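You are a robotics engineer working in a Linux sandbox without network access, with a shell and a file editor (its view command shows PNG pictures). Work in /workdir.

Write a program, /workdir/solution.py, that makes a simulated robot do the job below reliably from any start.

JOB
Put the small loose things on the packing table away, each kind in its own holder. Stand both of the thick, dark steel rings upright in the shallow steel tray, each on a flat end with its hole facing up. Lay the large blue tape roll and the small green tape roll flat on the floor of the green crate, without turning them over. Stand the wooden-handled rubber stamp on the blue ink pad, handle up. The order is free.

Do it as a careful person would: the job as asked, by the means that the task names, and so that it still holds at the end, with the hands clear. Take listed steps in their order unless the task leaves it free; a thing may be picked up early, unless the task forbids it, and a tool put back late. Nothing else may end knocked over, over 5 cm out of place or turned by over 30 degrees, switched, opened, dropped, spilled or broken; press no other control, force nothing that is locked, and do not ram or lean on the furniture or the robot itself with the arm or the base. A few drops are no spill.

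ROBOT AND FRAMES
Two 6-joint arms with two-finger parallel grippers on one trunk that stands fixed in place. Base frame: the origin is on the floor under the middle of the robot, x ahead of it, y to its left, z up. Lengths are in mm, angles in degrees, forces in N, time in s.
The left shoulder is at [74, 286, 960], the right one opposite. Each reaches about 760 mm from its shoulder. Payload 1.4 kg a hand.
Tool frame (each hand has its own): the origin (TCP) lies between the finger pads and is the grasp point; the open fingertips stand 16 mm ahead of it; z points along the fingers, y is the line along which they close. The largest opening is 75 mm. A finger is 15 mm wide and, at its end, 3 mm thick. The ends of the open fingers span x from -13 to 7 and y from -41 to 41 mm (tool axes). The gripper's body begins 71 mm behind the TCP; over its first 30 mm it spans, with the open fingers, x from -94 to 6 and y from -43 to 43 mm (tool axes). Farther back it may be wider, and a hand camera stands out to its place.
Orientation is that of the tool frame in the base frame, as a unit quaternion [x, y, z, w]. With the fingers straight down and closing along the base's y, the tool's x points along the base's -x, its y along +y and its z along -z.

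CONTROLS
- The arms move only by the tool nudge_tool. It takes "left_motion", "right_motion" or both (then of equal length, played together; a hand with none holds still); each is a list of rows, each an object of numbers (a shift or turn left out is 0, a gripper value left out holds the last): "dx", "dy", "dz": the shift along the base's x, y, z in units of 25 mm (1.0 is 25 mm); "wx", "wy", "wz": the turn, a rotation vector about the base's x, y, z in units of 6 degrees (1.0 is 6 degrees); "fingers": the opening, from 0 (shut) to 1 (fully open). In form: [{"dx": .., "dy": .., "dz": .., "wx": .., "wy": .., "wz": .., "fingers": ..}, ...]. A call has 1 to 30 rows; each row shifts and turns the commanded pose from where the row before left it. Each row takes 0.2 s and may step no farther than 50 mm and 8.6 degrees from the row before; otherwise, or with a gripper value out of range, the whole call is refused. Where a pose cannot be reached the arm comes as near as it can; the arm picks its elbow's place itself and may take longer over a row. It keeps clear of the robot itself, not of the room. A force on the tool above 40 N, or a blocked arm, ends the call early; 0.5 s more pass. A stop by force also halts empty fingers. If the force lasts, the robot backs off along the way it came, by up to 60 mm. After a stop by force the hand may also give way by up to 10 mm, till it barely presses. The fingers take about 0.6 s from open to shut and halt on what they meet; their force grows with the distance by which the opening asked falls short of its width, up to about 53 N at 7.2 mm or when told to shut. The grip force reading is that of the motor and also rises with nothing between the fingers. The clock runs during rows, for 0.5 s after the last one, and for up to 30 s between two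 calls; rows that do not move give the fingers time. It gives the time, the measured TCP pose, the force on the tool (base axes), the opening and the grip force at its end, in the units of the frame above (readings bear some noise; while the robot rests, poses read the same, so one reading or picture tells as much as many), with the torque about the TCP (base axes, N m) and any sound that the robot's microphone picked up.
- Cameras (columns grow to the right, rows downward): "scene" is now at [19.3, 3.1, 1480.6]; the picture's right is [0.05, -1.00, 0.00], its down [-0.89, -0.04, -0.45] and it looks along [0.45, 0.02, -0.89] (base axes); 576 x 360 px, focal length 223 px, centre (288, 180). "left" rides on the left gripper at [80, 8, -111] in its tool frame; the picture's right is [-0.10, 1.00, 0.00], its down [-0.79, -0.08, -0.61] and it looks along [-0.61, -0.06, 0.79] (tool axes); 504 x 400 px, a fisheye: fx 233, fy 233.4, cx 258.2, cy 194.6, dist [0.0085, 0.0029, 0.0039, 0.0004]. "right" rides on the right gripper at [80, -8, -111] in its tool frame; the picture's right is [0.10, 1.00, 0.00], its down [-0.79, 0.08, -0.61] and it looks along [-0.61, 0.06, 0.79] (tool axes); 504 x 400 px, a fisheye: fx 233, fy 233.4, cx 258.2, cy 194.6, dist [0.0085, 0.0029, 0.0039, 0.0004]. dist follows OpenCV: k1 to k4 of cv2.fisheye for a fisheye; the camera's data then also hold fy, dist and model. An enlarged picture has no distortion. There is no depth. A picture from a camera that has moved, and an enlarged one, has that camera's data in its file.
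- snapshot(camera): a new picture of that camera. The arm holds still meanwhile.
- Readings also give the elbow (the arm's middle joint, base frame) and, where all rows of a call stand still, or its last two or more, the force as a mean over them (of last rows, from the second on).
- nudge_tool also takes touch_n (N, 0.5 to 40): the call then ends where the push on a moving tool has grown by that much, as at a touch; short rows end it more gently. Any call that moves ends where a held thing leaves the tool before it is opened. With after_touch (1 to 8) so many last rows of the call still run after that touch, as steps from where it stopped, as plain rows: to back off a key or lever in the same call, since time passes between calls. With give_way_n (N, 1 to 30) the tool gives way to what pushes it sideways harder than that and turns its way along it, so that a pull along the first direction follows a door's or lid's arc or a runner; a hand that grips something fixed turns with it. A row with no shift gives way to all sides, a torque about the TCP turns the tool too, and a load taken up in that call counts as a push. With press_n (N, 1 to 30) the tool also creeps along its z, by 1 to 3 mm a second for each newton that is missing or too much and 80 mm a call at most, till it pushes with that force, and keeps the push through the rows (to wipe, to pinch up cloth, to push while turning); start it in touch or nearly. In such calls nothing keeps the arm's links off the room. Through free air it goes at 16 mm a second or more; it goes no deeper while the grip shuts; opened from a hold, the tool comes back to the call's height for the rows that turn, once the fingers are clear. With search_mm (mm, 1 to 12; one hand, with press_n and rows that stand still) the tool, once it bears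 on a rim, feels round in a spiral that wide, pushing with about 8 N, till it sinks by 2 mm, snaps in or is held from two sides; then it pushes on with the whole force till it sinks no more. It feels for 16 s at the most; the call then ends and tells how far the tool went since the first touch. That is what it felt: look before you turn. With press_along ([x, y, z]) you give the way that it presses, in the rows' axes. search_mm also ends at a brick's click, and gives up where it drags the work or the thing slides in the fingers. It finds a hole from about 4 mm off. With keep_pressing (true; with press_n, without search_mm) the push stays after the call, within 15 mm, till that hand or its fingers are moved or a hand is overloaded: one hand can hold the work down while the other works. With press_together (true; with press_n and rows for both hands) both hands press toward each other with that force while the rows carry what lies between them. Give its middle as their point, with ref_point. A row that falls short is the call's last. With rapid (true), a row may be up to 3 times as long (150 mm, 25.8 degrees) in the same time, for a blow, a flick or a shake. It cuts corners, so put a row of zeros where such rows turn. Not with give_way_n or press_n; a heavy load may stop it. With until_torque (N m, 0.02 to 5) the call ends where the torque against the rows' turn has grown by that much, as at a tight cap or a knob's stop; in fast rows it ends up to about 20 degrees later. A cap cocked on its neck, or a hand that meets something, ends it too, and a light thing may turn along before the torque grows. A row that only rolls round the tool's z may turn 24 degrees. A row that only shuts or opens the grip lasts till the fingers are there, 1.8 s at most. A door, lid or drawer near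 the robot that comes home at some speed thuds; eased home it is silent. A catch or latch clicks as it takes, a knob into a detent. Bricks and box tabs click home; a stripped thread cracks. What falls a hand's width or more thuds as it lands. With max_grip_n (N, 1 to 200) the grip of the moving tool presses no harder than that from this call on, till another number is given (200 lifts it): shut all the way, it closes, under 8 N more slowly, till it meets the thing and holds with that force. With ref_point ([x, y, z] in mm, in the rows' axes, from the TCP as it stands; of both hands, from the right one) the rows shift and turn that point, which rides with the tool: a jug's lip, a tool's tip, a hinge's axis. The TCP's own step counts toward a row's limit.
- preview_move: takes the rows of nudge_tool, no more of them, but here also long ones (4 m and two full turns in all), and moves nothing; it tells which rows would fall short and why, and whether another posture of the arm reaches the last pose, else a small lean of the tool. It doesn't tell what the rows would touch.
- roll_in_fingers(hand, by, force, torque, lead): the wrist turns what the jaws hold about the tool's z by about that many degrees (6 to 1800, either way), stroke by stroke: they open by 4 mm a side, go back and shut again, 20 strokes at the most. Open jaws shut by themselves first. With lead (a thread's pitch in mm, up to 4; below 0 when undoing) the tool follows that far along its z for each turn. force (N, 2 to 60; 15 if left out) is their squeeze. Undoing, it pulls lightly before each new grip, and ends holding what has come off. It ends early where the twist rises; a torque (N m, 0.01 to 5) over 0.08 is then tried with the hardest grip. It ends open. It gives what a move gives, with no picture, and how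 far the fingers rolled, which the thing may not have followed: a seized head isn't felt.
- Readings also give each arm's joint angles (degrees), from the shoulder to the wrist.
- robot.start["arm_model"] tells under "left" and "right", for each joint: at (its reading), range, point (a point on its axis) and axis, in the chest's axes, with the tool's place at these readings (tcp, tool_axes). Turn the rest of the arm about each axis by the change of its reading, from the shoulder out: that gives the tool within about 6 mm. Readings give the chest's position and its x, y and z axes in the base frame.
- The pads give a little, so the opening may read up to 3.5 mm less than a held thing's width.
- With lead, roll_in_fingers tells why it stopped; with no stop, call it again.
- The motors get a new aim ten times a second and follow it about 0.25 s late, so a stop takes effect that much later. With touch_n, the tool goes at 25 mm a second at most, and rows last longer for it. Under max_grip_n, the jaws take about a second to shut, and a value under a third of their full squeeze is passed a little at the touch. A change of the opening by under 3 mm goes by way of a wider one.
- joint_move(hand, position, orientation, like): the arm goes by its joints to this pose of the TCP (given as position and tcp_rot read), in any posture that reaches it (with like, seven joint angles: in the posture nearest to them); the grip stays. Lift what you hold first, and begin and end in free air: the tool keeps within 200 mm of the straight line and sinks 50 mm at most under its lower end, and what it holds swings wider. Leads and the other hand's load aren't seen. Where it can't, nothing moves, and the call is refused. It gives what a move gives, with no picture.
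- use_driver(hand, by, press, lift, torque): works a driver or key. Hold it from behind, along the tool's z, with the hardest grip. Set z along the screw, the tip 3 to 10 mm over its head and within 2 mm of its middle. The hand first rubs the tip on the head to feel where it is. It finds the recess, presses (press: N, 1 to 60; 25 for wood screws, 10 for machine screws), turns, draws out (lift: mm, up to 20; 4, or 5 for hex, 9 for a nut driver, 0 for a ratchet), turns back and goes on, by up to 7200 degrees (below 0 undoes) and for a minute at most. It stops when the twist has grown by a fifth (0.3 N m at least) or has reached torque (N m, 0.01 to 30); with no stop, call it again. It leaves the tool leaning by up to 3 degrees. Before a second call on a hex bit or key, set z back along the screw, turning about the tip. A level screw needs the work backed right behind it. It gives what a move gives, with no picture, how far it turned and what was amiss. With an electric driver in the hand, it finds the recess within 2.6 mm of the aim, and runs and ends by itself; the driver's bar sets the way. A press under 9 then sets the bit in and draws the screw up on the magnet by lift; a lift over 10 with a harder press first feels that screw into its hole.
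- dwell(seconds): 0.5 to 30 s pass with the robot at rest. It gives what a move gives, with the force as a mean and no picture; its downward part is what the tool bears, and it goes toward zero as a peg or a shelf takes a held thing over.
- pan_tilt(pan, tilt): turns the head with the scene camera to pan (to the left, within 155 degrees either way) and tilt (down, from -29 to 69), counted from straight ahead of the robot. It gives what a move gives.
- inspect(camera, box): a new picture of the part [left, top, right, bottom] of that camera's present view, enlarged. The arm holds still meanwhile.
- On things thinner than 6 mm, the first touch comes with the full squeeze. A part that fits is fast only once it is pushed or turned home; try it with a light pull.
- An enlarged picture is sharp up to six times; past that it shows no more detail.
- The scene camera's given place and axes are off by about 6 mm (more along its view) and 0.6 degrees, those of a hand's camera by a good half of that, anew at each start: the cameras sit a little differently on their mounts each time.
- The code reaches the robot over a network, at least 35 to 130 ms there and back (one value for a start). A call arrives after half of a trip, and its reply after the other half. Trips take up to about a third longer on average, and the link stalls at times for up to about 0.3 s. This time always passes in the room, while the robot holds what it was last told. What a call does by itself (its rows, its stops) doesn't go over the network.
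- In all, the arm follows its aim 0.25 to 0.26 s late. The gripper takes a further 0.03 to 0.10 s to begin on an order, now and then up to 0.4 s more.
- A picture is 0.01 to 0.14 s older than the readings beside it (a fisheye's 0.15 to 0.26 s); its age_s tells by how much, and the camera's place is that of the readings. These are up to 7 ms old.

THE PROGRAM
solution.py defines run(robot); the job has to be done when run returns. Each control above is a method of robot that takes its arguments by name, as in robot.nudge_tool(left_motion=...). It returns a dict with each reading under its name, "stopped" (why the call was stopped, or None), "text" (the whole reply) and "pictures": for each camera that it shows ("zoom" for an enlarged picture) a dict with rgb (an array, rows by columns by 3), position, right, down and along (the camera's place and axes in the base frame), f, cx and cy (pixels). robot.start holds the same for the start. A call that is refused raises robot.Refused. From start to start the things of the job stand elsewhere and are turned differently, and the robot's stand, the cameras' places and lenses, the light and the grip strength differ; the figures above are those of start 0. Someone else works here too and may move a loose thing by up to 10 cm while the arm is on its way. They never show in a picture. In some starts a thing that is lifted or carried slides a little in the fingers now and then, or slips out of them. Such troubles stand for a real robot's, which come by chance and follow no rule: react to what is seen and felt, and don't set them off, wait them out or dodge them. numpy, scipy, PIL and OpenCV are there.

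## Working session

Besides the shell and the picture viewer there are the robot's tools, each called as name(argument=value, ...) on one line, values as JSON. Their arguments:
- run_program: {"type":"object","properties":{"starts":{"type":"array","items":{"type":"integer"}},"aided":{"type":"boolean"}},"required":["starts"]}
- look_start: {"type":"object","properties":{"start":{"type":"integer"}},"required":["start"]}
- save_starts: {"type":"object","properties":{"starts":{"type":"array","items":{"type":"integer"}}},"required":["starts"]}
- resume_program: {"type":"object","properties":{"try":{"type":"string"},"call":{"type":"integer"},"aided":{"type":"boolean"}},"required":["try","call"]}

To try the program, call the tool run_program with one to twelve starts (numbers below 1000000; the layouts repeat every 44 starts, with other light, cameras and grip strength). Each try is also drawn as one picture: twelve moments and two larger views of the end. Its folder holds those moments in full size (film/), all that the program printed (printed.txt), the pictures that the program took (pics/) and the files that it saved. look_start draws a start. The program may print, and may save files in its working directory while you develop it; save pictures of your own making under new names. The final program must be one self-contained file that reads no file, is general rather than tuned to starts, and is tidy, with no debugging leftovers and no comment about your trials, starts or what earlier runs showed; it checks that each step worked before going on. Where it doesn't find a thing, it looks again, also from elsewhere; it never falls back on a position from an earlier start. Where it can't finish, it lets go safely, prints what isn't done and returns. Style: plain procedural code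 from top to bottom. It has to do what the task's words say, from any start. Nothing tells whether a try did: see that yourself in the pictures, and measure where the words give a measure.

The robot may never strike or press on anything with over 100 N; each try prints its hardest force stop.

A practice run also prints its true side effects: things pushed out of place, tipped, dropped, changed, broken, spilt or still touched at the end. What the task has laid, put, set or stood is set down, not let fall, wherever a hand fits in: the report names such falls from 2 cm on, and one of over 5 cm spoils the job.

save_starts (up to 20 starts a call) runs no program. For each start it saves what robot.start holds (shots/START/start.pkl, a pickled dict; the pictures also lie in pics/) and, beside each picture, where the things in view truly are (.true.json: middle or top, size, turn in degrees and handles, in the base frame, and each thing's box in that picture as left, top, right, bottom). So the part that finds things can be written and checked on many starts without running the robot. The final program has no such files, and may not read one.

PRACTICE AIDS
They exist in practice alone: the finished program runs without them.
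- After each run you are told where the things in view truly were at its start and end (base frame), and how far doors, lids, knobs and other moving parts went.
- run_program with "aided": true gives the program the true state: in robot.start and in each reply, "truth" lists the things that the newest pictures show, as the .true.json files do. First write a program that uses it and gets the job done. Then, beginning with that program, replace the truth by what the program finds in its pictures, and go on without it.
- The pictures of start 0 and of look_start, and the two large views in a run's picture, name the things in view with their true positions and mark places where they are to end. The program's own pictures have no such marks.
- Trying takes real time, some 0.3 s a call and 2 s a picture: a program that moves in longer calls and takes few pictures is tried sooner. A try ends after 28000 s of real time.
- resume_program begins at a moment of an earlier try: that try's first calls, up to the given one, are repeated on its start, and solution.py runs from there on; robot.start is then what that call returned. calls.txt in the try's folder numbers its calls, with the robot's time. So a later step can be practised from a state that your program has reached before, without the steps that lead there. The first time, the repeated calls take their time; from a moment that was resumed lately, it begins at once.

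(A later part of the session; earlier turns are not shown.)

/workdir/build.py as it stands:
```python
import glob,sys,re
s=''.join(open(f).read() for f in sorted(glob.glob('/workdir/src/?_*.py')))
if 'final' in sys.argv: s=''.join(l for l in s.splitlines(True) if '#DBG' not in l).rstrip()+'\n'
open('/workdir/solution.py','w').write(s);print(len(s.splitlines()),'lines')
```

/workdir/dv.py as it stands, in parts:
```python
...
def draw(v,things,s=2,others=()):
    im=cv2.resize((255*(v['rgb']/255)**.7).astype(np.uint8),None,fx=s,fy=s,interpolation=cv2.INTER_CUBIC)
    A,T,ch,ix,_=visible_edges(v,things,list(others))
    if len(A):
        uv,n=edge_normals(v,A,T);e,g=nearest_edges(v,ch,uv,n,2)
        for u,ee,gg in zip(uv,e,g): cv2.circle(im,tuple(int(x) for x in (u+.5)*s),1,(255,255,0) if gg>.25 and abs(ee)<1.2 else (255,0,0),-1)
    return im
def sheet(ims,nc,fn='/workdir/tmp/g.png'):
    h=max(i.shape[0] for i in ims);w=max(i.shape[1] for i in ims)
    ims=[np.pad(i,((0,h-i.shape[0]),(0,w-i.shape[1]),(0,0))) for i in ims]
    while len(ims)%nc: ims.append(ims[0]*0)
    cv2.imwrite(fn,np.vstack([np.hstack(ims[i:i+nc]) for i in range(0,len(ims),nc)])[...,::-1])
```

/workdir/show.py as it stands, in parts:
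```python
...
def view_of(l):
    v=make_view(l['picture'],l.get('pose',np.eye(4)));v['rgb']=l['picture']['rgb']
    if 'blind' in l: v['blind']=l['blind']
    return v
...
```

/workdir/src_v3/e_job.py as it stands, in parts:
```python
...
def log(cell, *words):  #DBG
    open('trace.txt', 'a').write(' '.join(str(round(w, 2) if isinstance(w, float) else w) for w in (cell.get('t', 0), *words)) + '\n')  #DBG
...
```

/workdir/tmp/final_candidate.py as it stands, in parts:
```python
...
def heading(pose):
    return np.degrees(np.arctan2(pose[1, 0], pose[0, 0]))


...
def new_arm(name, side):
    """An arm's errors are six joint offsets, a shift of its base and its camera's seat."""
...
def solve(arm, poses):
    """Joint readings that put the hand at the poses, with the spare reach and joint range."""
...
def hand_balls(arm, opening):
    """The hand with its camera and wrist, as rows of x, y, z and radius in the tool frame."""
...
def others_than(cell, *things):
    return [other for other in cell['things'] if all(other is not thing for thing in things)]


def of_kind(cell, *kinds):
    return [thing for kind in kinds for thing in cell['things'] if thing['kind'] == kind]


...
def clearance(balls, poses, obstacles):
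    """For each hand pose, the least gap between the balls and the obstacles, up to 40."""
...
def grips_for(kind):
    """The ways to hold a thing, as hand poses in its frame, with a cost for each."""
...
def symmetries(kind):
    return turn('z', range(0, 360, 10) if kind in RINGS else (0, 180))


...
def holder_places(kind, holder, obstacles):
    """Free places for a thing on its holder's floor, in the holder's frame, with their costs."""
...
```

View /workdir/runs/031_start41/film.png

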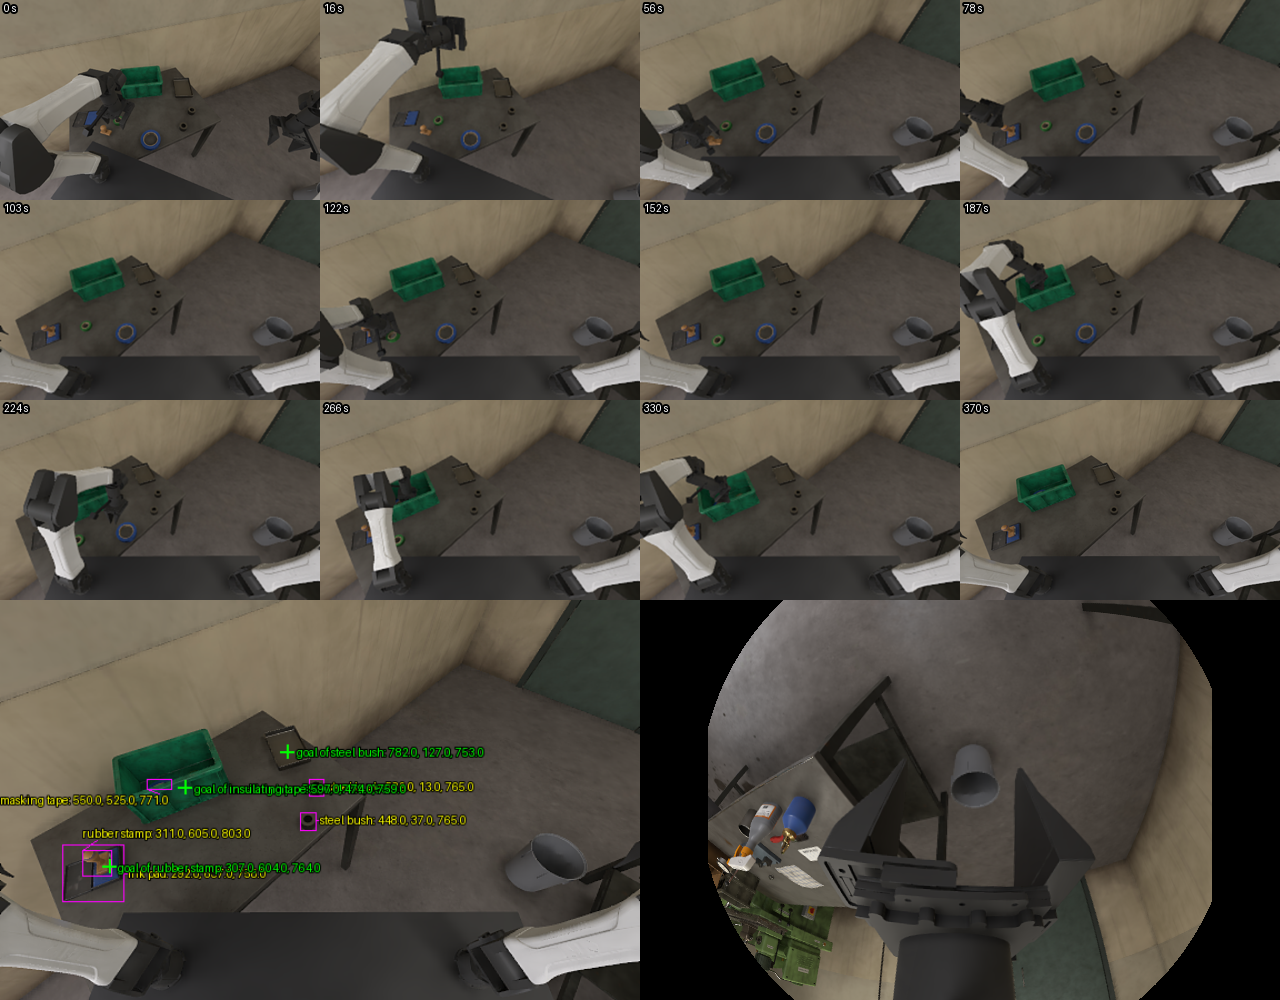

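```bash
cd /workdir; ls runs/031_start41 runs/031_start41/pics | head -100; cat runs/031_start41/printed.txt; cut -c1-160 runs/031_start41/calls.txt | head -60; cat show.py; ls *.py tmp/*.py
```

```text
runs/031_start41:
calls.txt
film
film.png
pics
printed.txt
solution.py

runs/031_start41/pics:
000_left.json
000_left.png
000_right.json
000_right.png
000_scene.json
000_scene.png
005_right.json
005_right.png
012_left.json
012_left.png
016_zoom.json
016_zoom.png
017_zoom.json
017_zoom.png
021_left.json
021_left.png
024_left.json
024_left.png
027_left.json
027_left.png
033_left.json
033_left.png
036_left.json
036_left.png
043_left.json
043_left.png
049_zoom.json
049_zoom.png
050_zoom.json
050_zoom.png
052_zoom.json
052_zoom.png
053_zoom.json
053_zoom.png
055_zoom.json
055_zoom.png
056_zoom.json
056_zoom.png
059_zoom.json
059_zoom.png
060_zoom.json
060_zoom.png
062_zoom.json
062_zoom.png
063_zoom.json
063_zoom.png
067_left.json
067_left.png
070_left.json
070_left.png
074_left.json
074_left.png
079_left.json
079_left.png
083_left.json
083_left.png
089_left.json
089_left.png
093_left.json
093_left.png
095_left.json
095_left.png
102_zoom.json
102_zoom.png
103_zoom.json
103_zoom.png
106_left.json
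106_left.png
108_left.json
108_left.png
113_zoom.json
113_zoom.png
114_zoom.json
114_zoom.png
117_left.json
117_left.png
119_left.json
119_left.png
122_left.json
122_left.png
128_left.json
128_left.png
131_left.json
131_left.png
134_left.json
134_left.png
136_left.json
136_left.png
145_zoom.json
145_zoom.png
146_zoom.json
Not done: steel ring not put away, steel ring not put away. Last trouble: no place for the steel ring is in reach.
1 0.8 s joint_move
2 4.2 s nudge_tool
3 5.5 s nudge_tool
4 5.6 s snapshot
5 10.5 s nudge_tool
6 11.3 s joint_move
7 14.9 s nudge_tool
8 16.2 s nudge_tool
9 16.3 s snapshot
10 21.2 s nudge_tool
11 22.5 s pan_tilt
12 22.6 s inspect
13 22.8 s inspect
14 44.3 s nudge_tool
15 46.9 s nudge_tool
16 47.0 s snapshot
17 51.4 s nudge_tool
18 51.5 s snapshot
19 53.0 s nudge_tool
20 56.3 s nudge_tool
21 56.4 s snapshot
22 58.1 s nudge_tool
23 60.6 s nudge_tool
24 64.4 s nudge_tool
25 64.5 s snapshot
26 66.1 s nudge_tool
27 68.3 s nudge_tool
28 68.5 s snapshot
29 71.6 s nudge_tool
30 73.2 s nudge_tool
31 74.7 s nudge_tool
32 77.5 s nudge_tool
33 77.7 s snapshot
34 78.7 s joint_move
35 81.4 s nudge_tool
36 85.0 s nudge_tool
37 86.2 s pan_tilt
38 86.3 s inspect
39 86.4 s inspect
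40 87.8 s pan_tilt
41 87.9 s inspect
42 88.0 s inspect
43 89.3 s pan_tilt
44 89.5 s inspect
45 89.6 s inspect
46 91.0 s pan_tilt
47 91.1 s inspect
48 91.2 s inspect
49 92.5 s pan_tilt
50 92.6 s inspect
51 92.8 s inspect
52 102.8 s nudge_tool
53 105.8 s nudge_tool
54 105.9 s snapshot
55 108.7 s nudge_tool
56 108.8 s snapshot
57 110.3 s nudge_tool
58 111.8 s nudge_tool
59 114.2 s nudge_tool
60 114.3 s snapshot
import sys
exec(open('/workdir/solution.py').read());exec(open('/workdir/dv.py').read())
def view_of(l):
    v=make_view(l['picture'],l.get('pose',np.eye(4)));v['rgb']=l['picture']['rgb']
    if 'blind' in l: v['blind']=l['blind']
    return v
if __name__=='__main__':
    ims=[]
    s=float(sys.argv[1])
    for a in sys.argv[2:]:
        run,ix=a.split(':');L=pickle.load(open(glob.glob(f'/workdir/runs/{run}/log.pkl')[0],'rb'))
        for i in eval('['+ix+']'):
            l=L[i];v=view_of(l);im=draw(v,l.get('after',l['things']),s)
            cv2.putText(im,f'{run}:{i}',(3,14),0,.5,(255,255,255));ims.append(im[:int(360*s)])
    sheet(ims,3 if s<1.3 else 2)
base.py
build.py
chk.py
dv.py
ed.py
inject.py
kin.py
lay.py
plan0.py
plan1.py
plan2.py
plot.py
rect.py
sheet.py
show.py
solution.py
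stats.py
t1.py
t10.py
t11.py
t12.py
t13.py
t2.py
t3.py
t4.py
t5.py
t6.py
t7.py
t8.py
t9.py
tab.py
tmp/e.py
tmp/e1.py
tmp/e2.py
tmp/e3.py
tmp/e4.py
tmp/e5.py
tmp/final_candidate.py
tmp/m1.py
tmp/m2.py
tmp/m3.py
tmp/m4.py
tmp/s2.py
tmp/s3.py
tmp/sol_old.py
tmp/static.py
tmp/tidy.py
tmp/u.py
tmp/v.py
tmp/v2.py
tmp/v3.py
tmp/w.py
tmp/x.py
tmp/x2.py
tmp/x3.py
tmp/y.py
tmp/z.py
view_grip.py
vis0.py
```

```bash
cd /workdir && python3 build.py && cat dv.py chk.py && cat lay.py | head -40; grep -n "DBG" src/*.py | cut -c1-200; ls shots | head -100 | tr '\n' ' '
```

```text
1639 lines
import glob,pickle,json
NM={'steel bush':'bush','masking tape':'blue','insulating tape':'green','rubber stamp':'stamp','ink pad':'pad','steel tray':'tray','bright green crate':'crate'}
def truth_things(tr):
    out=[]
    for t in (tr['things'] if isinstance(tr,dict) else tr):
        k=NM[t['name']];p=t.get('top',t.get('centre'))
        T=shift(p[0],p[1],TABLE)@turn('z',t['yaw'])
        if k=='pad' and 'top' in t: T=T@shift(0,36,0)
        if not any(o['kind']==k and distance(o['pose'],T)<8 for o in out): out.append(dict(kind=k,pose=T))
    return out
def draw(v,things,s=2,others=()):
    im=cv2.resize((255*(v['rgb']/255)**.7).astype(np.uint8),None,fx=s,fy=s,interpolation=cv2.INTER_CUBIC)
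    A,T,ch,ix,_=visible_edges(v,things,list(others))
    if len(A):
        uv,n=edge_normals(v,A,T);e,g=nearest_edges(v,ch,uv,n,2)
        for u,ee,gg in zip(uv,e,g): cv2.circle(im,tuple(int(x) for x in (u+.5)*s),1,(255,255,0) if gg>.25 and abs(ee)<1.2 else (255,0,0),-1)
    return im
def sheet(ims,nc,fn='/workdir/tmp/g.png'):
    h=max(i.shape[0] for i in ims);w=max(i.shape[1] for i in ims)
    ims=[np.pad(i,((0,h-i.shape[0]),(0,w-i.shape[1]),(0,0))) for i in ims]
    while len(ims)%nc: ims.append(ims[0]*0)
    cv2.imwrite(fn,np.vstack([np.hstack(ims[i:i+nc]) for i in range(0,len(ims),nc)])[...,::-1])
import sys,glob,re
for f in sorted(sum([glob.glob(f'/workdir/runs/{a}*/trace.txt') for a in sys.argv[1:]],[])):
    L=[l.strip()[:170] for l in open(f) if re.search('SETBACK|TEXT|REFUSED|relocate|levelled',l)]
    if L: print(f.split('/')[-2]);print('\n'.join('   '+l for l in L[:12]))
import json,pickle,os,numpy as np
from vis0 import truth_things
def layout(s):
    tr=[]
    for c in ['scene','left','right']: tr+=json.load(open(f'/workdir/shots/{s}/pics/000_{c}.true.json'))['things']
    f=f'/workdir/runs/007_start{s+44}/log.pkl'
    if os.path.exists(f):
        t=pickle.load(open(f,'rb'))[0]['truth'];tr+=t['things'] if isinstance(t,dict) else t
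    return truth_things(tr)
src/a_head.py:11:import pickle, time  #DBG
src/a_head.py:12:np.set_printoptions(precision=1, suppress=True, linewidth=200)  #DBG
src/b_vision.py:160:            'rgb': picture['rgb'],  #DBG
src/b_vision.py:248:FREE = spread(6, 6, 6, 8, 8, 8)  #DBG
src/c_arm.py:72:        arm['force'] = np.array(reply[arm['name'] + '_contact_force'])  #DBG
src/c_arm.py:73:    cell['t'] = reply['t']  #DBG
src/c_arm.py:86:        log(cell, 'REFUSED renew')  #DBG
src/c_arm.py:95:        odd = [l for l in reply['text'].splitlines() if not l.startswith(('t:', 'left_', 'right_', 'chest', 'head', 'left joints', 'right joints', 'stops so'))]  #DBG
src/c_arm.py:96:        if odd: log(cell, 'TEXT', len(rows[first:first + 30]), odd, arm['joints'], arm['aim'])  #DBG
src/c_arm.py:99:            log(cell, 'STOP', reply['stopped'], arm['opening'], hand_pose(arm)[:3, 3])  #DBG
src/c_arm.py:123:    start = arm['joints']  #DBG
src/c_arm.py:125:    cell['moves'].append(dict(t=cell['t'], arm=arm['name'], start=start, goal=previous, way=way, aim=arm['aim'], sag=arm['sag'], got=arm['joints'], free=free, held=arm['held'] and arm
src/c_arm.py:139:    log(cell, 'unsettled', untwist(between(hand_pose(arm), pose)))  #DBG
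src/c_arm.py:235:    log(cell, 'seat', arm['name'], errors[9:], fitted[0]['match'])  #DBG
src/c_arm.py:278:    log(cell, 'relocate', thing['kind'], thing['pose'][:3, 3], round(thing['share'], 2), round(thing['match'], 2), found and (found['pose'][:3, 3], round(found['match'], 2)))  #DBG
src/c_arm.py:298:    before = hand_pose(arm)  #DBG
src/c_arm.py:299:    record(cell, arm, picture)  #DBG
src/c_arm.py:318:    log(cell, 'look', len(cell['log']) - 1, arm['name'], hand_pose(arm)[:3, 3], 'corr', untwist(between(before, hand_pose(arm))), ' '.join(f"{t['kind'][:2]}{t['share']:.1f}/{t['match'
src/c_arm.py:319:    overlay(cell, view)  #DBG
src/c_arm.py:337:    record(cell, None, dict(left, rgb=rgb))  #DBG
src/c_arm.py:381:    log(cell, 'survey', len(cell['log']) - 1, ' '.join(f"{t['kind'][:2]}{('F', t['pose'][2, 3].round(), lean(t['pose']).round()) if t['fallen'] else ''}{t['pose'][:2, 3]}{t['share']:.
src/c_arm.py:382:    overlay(cell, view)  #DBG
src/d_plan.py:213:    log(cell, 'station in place', best_cost)  #DBG
src/d_plan.py:234:    log(cell, 'station', (best - crate['pose'])[:2, 3], best_cost)  #DBG
src/e_job.py:55:    log(cell, 'GRASP', thing['kind'], arm['name'], (thing['pose'] @ grip)[:3, 3], solve(arm, thing['pose'] @ grip))  #DBG
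src/e_job.py:65:    log(cell, 'down', untwist(between(thing['pose'] @ grip, hand_pose(arm))), arm['force'])  #DBG
src/e_job.py:68:    log(cell, 'error', error)  #DBG
src/e_job.py:73:    log(cell, 'width', arm['opening'])  #DBG
src/e_job.py:113:    log(cell, 'hold', arm['opening'], round(fitted['share'], 2), round(fitted['match'], 2), untwist(between(thing['pose'], fitted['pose'])), 'lean', round(lean(fitted['pose']), 1), [(
src/e_job.py:127:    log(cell, 'place', goal['places'][costs.argmin()][:3, 3], costs.min(), goal['costs'][costs.argmin()])  #DBG
src/e_job.py:136:        log(cell, 'levelled', lean(planned @ arm['hold']), cost)  #DBG
src/e_job.py:163:    log(cell, 'pressed', (hand_pose(arm) - target)[:3, 3], arm['force'], solve(arm, target))  #DBG
src/e_job.py:167:        log(cell, 'again', (hand_pose(arm) - target)[:3, 3], arm['force'])  #DBG
src/e_job.py:173:    log(cell, 'set', thing['kind'], between(goal_poses(place), thing['pose'])[:3, 3], thing['share'], thing['match'])  #DBG
src/e_job.py:182:    p0 = hand_pose(arm)  #DBG
src/e_job.py:184:    p1, f1 = hand_pose(arm), arm['force']  #DBG
src/e_job.py:186:    log(cell, 'eased', thing['kind'], (p1 - p0)[:3, 3], (hand_pose(arm) - p1)[:3, 3], f1, arm['force'])  #DBG
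src/e_job.py:191:    log(cell, 'CARRY', thing['kind'], goal['holder'] and goal['holder']['kind'], cost)  #DBG
src/e_job.py:222:    log(cell, 'SLIDE', crate['pose'][:2, 3], heading(crate['pose']), end[:2, 3], cost, grip[:3, 3])  #DBG
src/e_job.py:233:    log(cell, 'slid', arm['opening'], untwist(between(end @ grip, hand_pose(arm))), arm['force'])  #DBG
src/e_job.py:237:    log(cell, 'crate', untwist(between(end, crate['pose'])))  #DBG
src/e_job.py:375:            log(cell, 'SETBACK', setback); print('Setback:', setback)  #DBG
src/e_job.py:385:    cell['log'], cell['moves'] = [], []  #DBG
src/e_job.py:386:    try: job(cell)  #DBG
src/e_job.py:387:    finally: pickle.dump(cell['log'], open('log.pkl', 'wb')); pickle.dump(cell['moves'], open('moves.pkl', 'wb'))  #DBG
src/e_job.py:388:def job(cell):  #DBG
src/e_job.py:389:    robot = cell['robot']  #DBG
src/e_job.py:406:def log(cell, *words):  #DBG
src/e_job.py:407:    open('trace.txt', 'a').write(' '.join(str(round(w, 2) if isinstance(w, float) else w) for w in (cell.get('t', 0), *words)) + '\n')  #DBG
src/e_job.py:408:def record(cell, arm, picture):  #DBG
src/e_job.py:409:    import copy  #DBG
src/e_job.py:410:    cell['log'].append(copy.deepcopy(dict(arm=arm, picture=picture, things=cell['things'], head_error=cell['head_error'])))  #DBG
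src/e_job.py:411:def overlay(cell, view):  #DBG
src/e_job.py:412:    import copy  #DBG
src/e_job.py:413:    cell['log'][-1].update(copy.deepcopy(dict(after=cell['things'], pose=view['pose'], blind=view['blind'])))  #DBG
0 1 10 11 12 13 14 15 16 17 18 19 2 20 21 22 23 24 25 26 27 28 29 3 30 31 32 33 34 35 36 37 38 39 4 5 6 7 8 9 
```

run_program(starts=[41], aided=false)

```text
start 41: the program ran to its end; ended at 320 s after 198 calls; force stops 0; side effects: none; picture: runs/032_start41/film.png
truly, at the start (base frame, mm): steel bush middle [582.0, 13.0, 765.0], turned -60.0 degrees; steel tray top [782.0, 127.0, 753.0], turned 22.0 degrees; steel bush middle [448.0, 37.0, 765.0], turned -25.0 degrees; masking tape middle [305.0, 190.0, 762.0], turned -65.0 degrees; insulating tape middle [350.0, 432.0, 759.0], turned -54.0 degrees; rubber stamp middle [257.0, 458.0, 789.0], turned 94.0 degrees; ink pad top [307.0, 604.0, 764.0], turned 25.0 degrees; ink pad middle [292.0, 637.0, 758.0], turned 25.0 degrees
truly, at the end (base frame, mm): steel bush middle [582.0, 13.0, 765.0], turned -60.0 degrees; steel tray top [782.0, 127.0, 753.0], turned 22.0 degrees; steel bush middle [448.0, 37.0, 765.0], turned -25.0 degrees; masking tape middle [656.0, 492.0, 771.0], turned -101.0 degrees; insulating tape middle [691.0, 383.0, 768.0], turned -179.0 degrees; rubber stamp middle [308.0, 605.0, 803.0], turned 25.0 degrees; ink pad top [307.0, 604.0, 764.0], turned 25.0 degrees; ink pad middle [292.0, 637.0, 758.0], turned 25.0 degrees
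Setback: no place for the steel ring is in reach
Setback: no place for the steel ring is in reach
Setback: no place for the steel ring is in reach
Setback: no place for the steel ring is in reach
Setback: no place for the steel ring is in reach
Setback: the crate is not to be seen
Setback: no place for the steel ring is in reach
Setback: no place for the steel ring is in reach
Setback: no place for the steel ring is in reach
Setback: no place for the steel ring is in reach
Setback: no place for the steel ring is in reach
Setback: no place for the steel ring is in reach
Setback: no place for the steel ring is in reach
Setback: no place for the steel ring is in reach
Setback: no place for the steel ring is in reach
Setback: no place for the steel ring is in reach
Not done: steel ring not put away, steel ring not put away. Last trouble: no place for the steel ring is in reach.
```

save_starts(starts=[40,41,42,43,85])

```text
shots/40: start.pkl, pics/000_scene.true.json, pics/000_right.true.json, pics/000_left.true.json
shots/41: start.pkl, pics/000_scene.true.json, pics/000_right.true.json, pics/000_left.true.json
shots/42: start.pkl, pics/000_scene.true.json, pics/000_right.true.json, pics/000_left.true.json
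shots/43: start.pkl, pics/000_scene.true.json, pics/000_right.true.json, pics/000_left.true.json
shots/85: start.pkl, pics/000_scene.true.json, pics/000_right.true.json, pics/000_left.true.json
```

```bash
cd /workdir && cut -c1-260 runs/032_start41/trace.txt | grep -v "look \|down\|error\|width\|hold\|eased\|pressed" | head -60; python3 - <<'E'
import pickle
for s in list(range(44))+[85]:
    d=pickle.load(open(f'shots/{s}/start.pkl','rb'))
    print(s,d['head pan, tilt'],[round(x) for x in d['left_position']],[round(x) for x in d['right_position']],end=' | ')
    if s%2: print()
E
```

```text
5.5 seat right [ 2.1  1.6 -5.6 -0.   0.1  0. ] 1.0
16.2 seat left [-2.  -0.2 -4.3  0.  -0.1  0. ] 1.0
22.5 survey 0 cr[674.6 424.5]1.0/1.0 pa[292.4 640.2]0.7/1.0 tr[784.8 131. ]1.0/0.9 bl[306.8 192.4]1.0/1.0 gr[351.  435.7]1.0/1.0 st[257.8 462.3]1.0/0.9 bu[584.6  15.3]1.0/0.9 bu[450.4  38.8]1.0/0.9
22.5 CARRY stamp pad 1.15
22.5 GRASP stamp left [256.2 460.5 808.8] (array([-39.3,   6.1, 140.1,  19. ,  92.6,   9.6]), np.float64(283.0848200378734), np.float64(14.878464122372662))
57.9 place [  0. -36.  14.] 0.98 0.0
76.5 set stamp [0.8 0.7 0. ] 1.0 0.81
76.5 SETBACK no place for the steel ring is in reach
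85.0 survey 7 cr[678.4 425.2]1.0/1.0 pa[291.8 642. ]0.5/1.0 tr[785.2 130.4]1.0/0.9 bl[305.8 192.8]1.0/1.0 gr[350.7 435.4]1.0/1.0 st[307.4 610.3]0.7/0.7 bu[584.8  15. ]1.0/0.9 bu[449.8  38.5]1.0/0.9
85.0 SETBACK no place for the steel ring is in reach
86.6 survey 8 cr[678.4 425.2]1.0/1.0 pa[291.8 642. ]0.5/1.0 tr[785.2 130.4]1.0/0.8 bl[305.8 192.8]1.0/1.0 gr[350.7 435.4]1.0/1.0 st[307.4 610.3]0.7/0.8 bu[584.8  15. ]1.0/0.9 bu[449.8  38.5]1.0/0.9
86.6 SETBACK no place for the steel ring is in reach
88.1 survey 9 cr[678.4 425.2]1.0/1.0 pa[291.8 642. ]0.5/1.0 tr[785.2 130.4]1.0/0.9 bl[305.8 192.8]1.0/1.0 gr[350.7 435.4]1.0/1.0 st[307.4 610.3]0.7/0.8 bu[584.8  15. ]1.0/0.9 bu[449.8  38.5]1.0/0.9
88.1 SETBACK no place for the steel ring is in reach
89.7 survey 10 cr[678.4 425.2]1.0/1.0 pa[291.8 642. ]0.5/1.0 tr[785.2 130.4]1.0/0.9 bl[305.8 192.8]1.0/1.0 gr[350.7 435.4]1.0/1.0 st[307.4 610.3]0.7/0.7 bu[584.8  15. ]1.0/0.9 bu[449.8  38.5]1.0/0.9
89.7 SETBACK no place for the steel ring is in reach
91.3 survey 11 cr[678.4 425.2]1.0/1.0 pa[291.8 642. ]0.5/1.0 tr[785.2 130.4]1.0/0.9 bl[305.8 192.8]1.0/1.0 gr[350.7 435.4]1.0/1.0 st[307.4 610.3]0.7/0.7 bu[584.8  15. ]1.0/0.9 bu[449.8  38.5]1.0/0.9
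91.3 station in place inf
91.3 station [-147.1  -29.6] 7.66
91.3 CARRY green None 5.69
91.3 GRASP green left [346.9 434.1 770.5] (array([-22.3,  28.4, 122.4,  20.5,  88. ,  -3.2]), np.float64(218.8822113516802), np.float64(32.61127709814724))
113.1 place [270. 450. 750.] 5.61 5.55
129.7 set green [2.9 1.9 0. ] 1.0 1.0
129.7 SLIDE [679.6 425.3] 119.65 [531.3 395.6] 5.7 [141.   45.7 121.5]
129.7 GRASP crate left [570.1 525.2 871.5] (array([-21.7,  59.7,  45.2,  52. ,  92.7,   6.3]), np.float64(19.912595761801924), np.float64(31.17366654924446))
139.0 relocate crate [676.9 426.2 750. ] 0.83 0.2 None
139.0 SETBACK the crate is not to be seen
149.3 survey 20 pa[292.3 640.7]0.5/1.0 tr[786.8 131. ]1.0/0.8 bl[305.3 194.6]1.0/1.0 gr[272.5 452.4]1.0/1.0 st[307.6 608.8]0.7/0.9 bu[584.6  14.5]1.0/0.9 bu[449.8  38.5]1.0/0.9 cr[674.2 424.9]1.0/1.0
149.3 station in place inf
149.3 station [-117.6  -23.7] 9.19
149.3 SLIDE [674.2 424.9] 118.67 [556.6 401.2] 5.39 [141.   45.7 121.5]
149.3 GRASP crate left [566.4 526.7 871.5] (array([-22.5,  58.7,  49.5,  50.2,  91.9,   4.8]), np.float64(26.076895358206343), np.float64(35.502055285476004))
176.0 slid 16.2 [-3.3 -2.5  6.2  0.5 -0.7 -1. ] [ 5.9  0.7 -2.8]
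180.7 crate [-3.4 -9.3  0.   0.   0.   0.8]
180.7 station in place 5.66
180.7 station [0. 0.] 5.66
180.7 CARRY blue crate 11.37
180.7 GRASP blue left [282.1 153.7 770.6] (array([ 30.7,  35.8, 112. ,  43.9,  88.3,   2.4]), np.float64(183.68796638019575), np.float64(42.95311827944734))
197.4 place [ 67. -19.   9.] 11.44 5.96
203.5 levelled 13.34 5.18
211.6 levelled 13.34 5.18
222.1 set blue [-1.7  3.   0. ] 0.41 1.0
222.1 CARRY green crate 6.59
222.1 GRASP green left [273.2 445.6 769.9] (array([-23.6,  15.3, 143.6,   9.2, 113.2,  51.8]), np.float64(303.88524551316607), np.float64(11.374448672284956))
241.5 place [-46.   0.   9.] 5.04 0.0
261.3 unsettled [ 0.9 -0.1 -0.1  0.2  0.1 -0.3]
270.0 set green [-1.3 -0.3  0. ] 1.0 0.78
270.0 SLIDE [569.8 405.1] 119.63 [675.6 425.8] 5.86 [141.   32.1 120.8]
270.0 GRASP crate left [472.2 511.8 870.8] (array([-24.9,  27.9, 102.5,  15.2,  91.4,   3.1]), np.float64(148.40373518332927), np.float64(52.52801194208334))
290.6 slid 17.8 [-0.8 -0.2 -1.4  0.4 -0.1  0.6] [-7.9 -1.6  0.2]
295.1 crate [-0.4  1.8  0.   0.   0.  -1. ]
301.3 survey 41 pa[292.1 642.1]0.5/1.0 tr[786.8 131. ]1.0/0.9 bl[662.4 494.6]0.4/1.0 gr[696.5 385.4]0.1/0.2 st[309.5 605.6]0.7/0.9 bu[584.7  14.5]1.0/0.9 bu[449.9  37.6]1.0/0.9 cr[674.1 424.6]1.0/1.0
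301.3 SETBACK no place for the steel ring is in reach
302.8 survey 42 pa[292.1 642.1]0.5/1.0 tr[786.8 131. ]1.0/0.9 bl[662.4 494.6]0.4/1.0 gr[696.5 385.4]0.1/0.2 st[309.5 605.6]0.7/0.9 bu[584.7  14.5]1.0/0.9 bu[449.9  37.6]1.0/0.9 cr[674.1 424.6]1.0/1.0
302.8 SETBACK no place for the steel ring is in reach
304.4 survey 43 pa[292.1 642.1]0.5/1.0 tr[786.8 131. ]1.0/0.9 bl[662.4 494.6]0.4/1.0 gr[696.5 385.4]0.1/0.2 st[309.5 605.6]0.7/0.9 bu[584.7  14.5]1.0/0.9 bu[449.9  37.6]1.0/0.9 cr[674.1 424.6]1.0/1.0
304.4 SETBACK no place for the steel ring is in reach
305.9 survey 44 pa[292.1 642.1]0.5/1.0 tr[786.8 131. ]1.0/0.9 bl[662.4 494.6]0.4/1.0 gr[696.5 385.4]0.1/0.3 st[309.5 605.6]0.7/0.9 bu[584.7  14.5]1.0/0.9 bu[449.9  37.6]1.0/0.9 cr[674.1 424.6]1.0/1.0
305.9 SETBACK no place for the steel ring is in reach
307.5 survey 45 pa[292.1 642.1]0.5/1.0 tr[786.8 131. ]1.0/0.9 bl[662.4 494.6]0.4/1.0 gr[696.5 385.4]0.1/0.2 st[309.5 605.6]0.7/0.9 bu[584.7  14.5]1.0/0.9 bu[449.9  37.6]1.0/0.9 cr[674.1 424.6]1.0/1.0
0 [2.7, 63.3] [269, 39, 938] [255, -595, 937] | 1 [-5.0, 55.1] [272, 9, 975] [330, -309, 994] | 
2 [-27.1, 67.5] [274, 2, 938] [320, -231, 1019] | 3 [-5.7, 55.3] [272, 5, 938] [302, -256, 1007] | 
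4 [-5.4, 58.3] [314, 110, 991] [291, -565, 939] | 5 [10.6, 55.3] [308, 124, 970] [343, -194, 936] | 
6 [-15.3, 61.5] [268, 50, 979] [304, -137, 998] | 7 [-15.3, 55.2] [260, 81, 1014] [327, -218, 990] | 
8 [-3.2, 61.4] [315, 109, 937] [341, -199, 936] | 9 [3.9, 56.1] [269, 48, 998] [226, -504, 975] | 
10 [-13.9, 62.0] [326, 79, 937] [273, -576, 938] | 11 [-4.0, 54.3] [370, 136, 938] [316, -104, 938] | 
12 [-2.8, 67.5] [280, 182, 1011] [281, -434, 972] | 13 [4.2, 65.7] [300, 149, 1000] [356, -168, 937] | 
14 [1.0, 58.0] [314, 117, 961] [292, -561, 938] | 15 [1.3, 61.0] [326, 78, 937] [237, -485, 1022] | 
16 [-16.3, 54.5] [315, 108, 989] [252, -476, 1021] | 17 [-11.1, 51.6] [274, -3, 938] [277, -280, 1012] | 
18 [-2.4, 50.8] [295, 155, 972] [318, -99, 966] | 19 [-4.8, 66.4] [328, 74, 937] [298, -150, 971] | 
20 [-11.4, 48.2] [314, 109, 937] [235, -491, 982] | 21 [12.1, 59.9] [323, 87, 937] [394, -215, 936] | 
22 [-28.6, 63.3] [273, -2, 938] [282, -276, 936] | 23 [15.8, 59.0] [364, 154, 938] [272, -451, 1014] | 
24 [26.2, 56.6] [331, 217, 936] [318, -100, 970] | 25 [-2.3, 63.4] [296, 154, 1011] [262, -70, 969] | 
26 [5.3, 57.6] [270, 44, 937] [345, -191, 937] | 27 [4.7, 55.4] [273, 23, 938] [314, -241, 1018] | 
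28 [15.9, 57.8] [303, 141, 1004] [310, -124, 968] | 29 [-10.1, 55.1] [269, 38, 937] [298, -256, 990] | 
30 [-9.1, 59.7] [264, 74, 982] [380, -248, 936] | 31 [0.1, 64.3] [310, 122, 965] [308, -125, 979] | 
32 [-17.0, 68.8] [273, 11, 937] [278, -280, 1006] | 33 [4.3, 57.7] [366, 151, 937] [315, -542, 938] | 
34 [-4.3, 67.9] [320, 99, 937] [292, -162, 1016] | 35 [-25.0, 55.0] [272, -3, 939] [317, -235, 957] | 
36 [19.1, 54.7] [312, 123, 993] [310, -122, 996] | 37 [5.7, 67.5] [266, 59, 1005] [367, -250, 937] | 
38 [8.3, 67.4] [259, 89, 1002] [363, -151, 936] | 39 [-21.4, 66.9] [267, 50, 971] [231, -494, 1006] | 
40 [17.4, 50.0] [395, 218, 937] [319, -93, 937] | 41 [20.7, 49.9] [235, 314, 971] [406, -370, 932] | 
42 [5.8, 64.5] [272, 32, 936] [370, -308, 936] | 43 [-23.3, 61.9] [274, 6, 938] [283, -276, 1029] | 
85 [19.3, 58.2] [283, 301, 988] [405, -370, 928] | 
```

```bash
cd /workdir && OMP_NUM_THREADS=1 python3 - <<'E'
import sys;sys.argv=['x']
exec(open('show.py').read().split("if __name__")[0])
L=pickle.load(open('runs/032_start41/log.pkl','rb'))
l=L[0];v=view_of(l);print(v['rgb'].shape);sheet([draw(v,l['after'],1)],1)
E
```

```text
(360, 745, 3)
```

View /workdir/tmp/g.png

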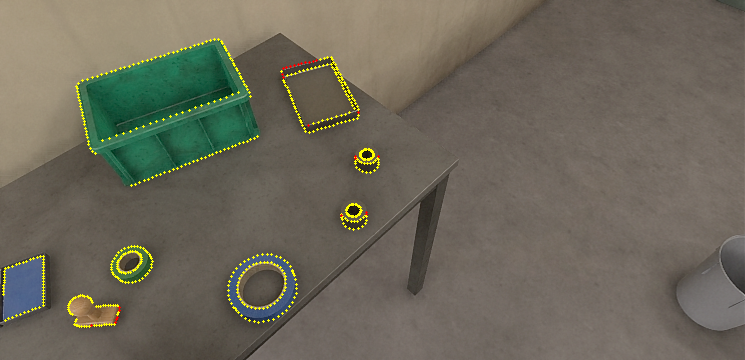

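```bash
cd /workdir && cat > tmp/d41.py <<'E'
import sys
exec(open('show.py').read().split("if __name__")[0])
L=pickle.load(open('runs/032_start41/log.pkl','rb'))
things=L[7]['after']
arms=[new_arm('left',1),new_arm('right',-1)]
arms[0]=L[6]['arm'];print(arms[0]['errors'])
cell={'things':things,'arms':arms}
tray=of_kind(cell,'tray')[0];b=of_kind(cell,'bush')
obst=others_than(cell,b[0])
places,costs=holder_places('bush',tray,obst)
P=tray['pose']@places
grips,extra=grips_for('bush')
print(heading(tray['pose']))
for p,c in list(zip(P,costs)):
    poses=(p@symmetries('bush'))[:,None]@grips
    j,r,pl=solve(arms[0],poses)
    ok=(r>4)&(pl>3)
    g=clearance(hand_balls(arms[0],64),poses[ok],obst) if ok.any() else np.array([np.nan])
    print(p[:2,3],round(np.linalg.norm(p[:2,3]-arms[0]['base'][:2])),round(c,1),ok.sum(),r.max().round(),g.max().round(1))
E
OMP_NUM_THREADS=1 python3 tmp/d41.py; sed -n 95,135p runs/032_start41/trace.txt | cut -c1-10 >/dev/null; grep "^13[0-9]\.\|^12[0-9]\.\|^16[0-9]\." runs/032_start41/trace.txt | cut -c1-250
```

```text
[ -1.1  -2.3   1.   -5.    1.1  -0.4 -17.6   1.1  -2.5  -1.7  -0.2  -4.4   0.   -0.2  -0. ]
21.96116478837551
[737.8  82.1] 712 3.0 0 -30.0 nan
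[732.8  94.7] 703 3.0 0 -21.0 nan
[727.7 107.2] 695 3.0 0 -13.0 nan
[722.7 119.7] 687 3.0 0 -5.0 nan
[717.6 132.2] 679 3.0 0 3.0 nan
[752.2  87.9] 724 3.0 0 -42.0 nan
[747.2 100.5] 716 0.0 0 -33.0 nan
[742.1 113. ] 707 0.0 0 -25.0 nan
[737.1 125.5] 699 0.0 0 -17.0 nan
[732. 138.] 691 3.0 0 -10.0 nan
[766.6  93.7] 736 3.0 0 -54.0 nan
[761.5 106.3] 728 0.0 0 -46.0 nan
[756.5 118.8] 720 0.0 0 -38.0 nan
[751.4 131.3] 712 0.0 0 -30.0 nan
[746.4 143.8] 704 3.0 0 -22.0 nan
[781.   99.5] 748 3.0 0 -66.0 nan
[775.9 112.1] 740 0.0 0 -58.0 nan
[770.9 124.6] 732 0.0 0 -51.0 nan
[765.8 137.1] 724 0.0 0 -43.0 nan
[760.8 149.6] 717 3.0 0 -35.0 nan
[795.3 105.3] 761 3.0 0 -79.0 nan
[790.3 117.9] 753 0.0 0 -71.0 nan
[785.2 130.4] 745 0.0 0 -63.0 nan
[780.2 142.9] 737 0.0 0 -55.0 nan
[775.1 155.4] 730 3.0 0 -48.0 nan
[809.7 111.1] 773 3.0 0 -91.0 nan
[804.7 123.7] 765 0.0 0 -84.0 nan
[799.6 136.2] 758 0.0 0 -76.0 nan
[794.6 148.7] 750 0.0 0 -68.0 nan
[789.5 161.2] 743 3.0 0 -61.0 nan
[824.1 116.9] 786 3.0 0 -104.0 nan
[819.  129.4] 778 0.0 0 -96.0 nan
[814. 142.] 770 0.0 0 -89.0 nan
[808.9 154.5] 763 0.0 0 -81.0 nan
[803.9 167. ] 756 3.0 0 -74.0 nan
[838.5 122.7] 798 3.0 0 -117.0 nan
[833.4 135.2] 791 0.0 0 -109.0 nan
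[828.4 147.8] 783 0.0 0 -101.0 nan
[823.3 160.3] 776 0.0 0 -94.0 nan
[818.3 172.8] 769 3.0 0 -87.0 nan
[852.8 128.5] 811 3.0 0 -129.0 nan
[847.8 141. ] 804 3.0 0 -122.0 nan
[842.7 153.6] 796 3.0 0 -114.0 nan
[837.7 166.1] 789 3.0 0 -107.0 nan
[832.6 178.6] 782 3.0 0 -100.0 nan
123.6 pressed [3.4 2.7 0.3] [-1.4 -0.4  8.5] (array([-32. ,  16.1, 138. ,  17.5,  88.5,  -2.6]), np.float64(276.75698222300286), np.float64(17.034784095162422))
126.8 eased green [-0.3 -0.2 -0.3] [-0.2  0.2  0. ] [ 0.1 -0.5 -0.8] [0.7 1.3 0.1]
129.7 look 17 left [268.  450.  851.5] corr [-0.8 -0.2 -0.1  0.  -0.1  0. ] cr0.2/0.9 pa0.5/0.9 tr0.9/0.8 bl0.3/1.0 gr1.0/1.0 st0.4/0.8
129.7 set green [2.9 1.9 0. ] 1.0 1.0
129.7 SLIDE [679.6 425.3] 119.65 [531.3 395.6] 5.7 [141.   45.7 121.5]
129.7 GRASP crate left [570.1 525.2 871.5] (array([-21.7,  59.7,  45.2,  52. ,  92.7,   6.3]), np.float64(19.912595761801924), np.float64(31.17366654924446))
136.2 look 18 left [573.2 520.6 963.7] corr [-10.5  -5.   -9.1   0.3  -1.6  -0.1] cr0.9/0.9
139.0 relocate crate [676.9 426.2 750. ] 0.83 0.2 None
139.0 look 19 left [573.4 529.4 916.1] corr [-0.  0.  0. -0.  0.  0.] cr0.8/0.2
139.0 SETBACK the crate is not to be seen
162.5 look 22 left [568.4 528.3 916.8] corr [ 0. -0.  0.  0.  0.  0.] cr0.8/0.3
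168.7 down [-3.   0.2 -5.4  0.  -0.6 -0.1] [-5.9 -2.2 -0.8]
168.7 look 23 left [568.8 528.9 877.7] corr [-0.  0.  0.  0. -0.  0.] cr0.8/0.3
168.7 error [-0.2  0.1  6.2]
```

```bash
cd /workdir && OMP_NUM_THREADS=1 python3 show.py 1 032_start41:1,3,16,18,19,21
```

```text
(no output)
```

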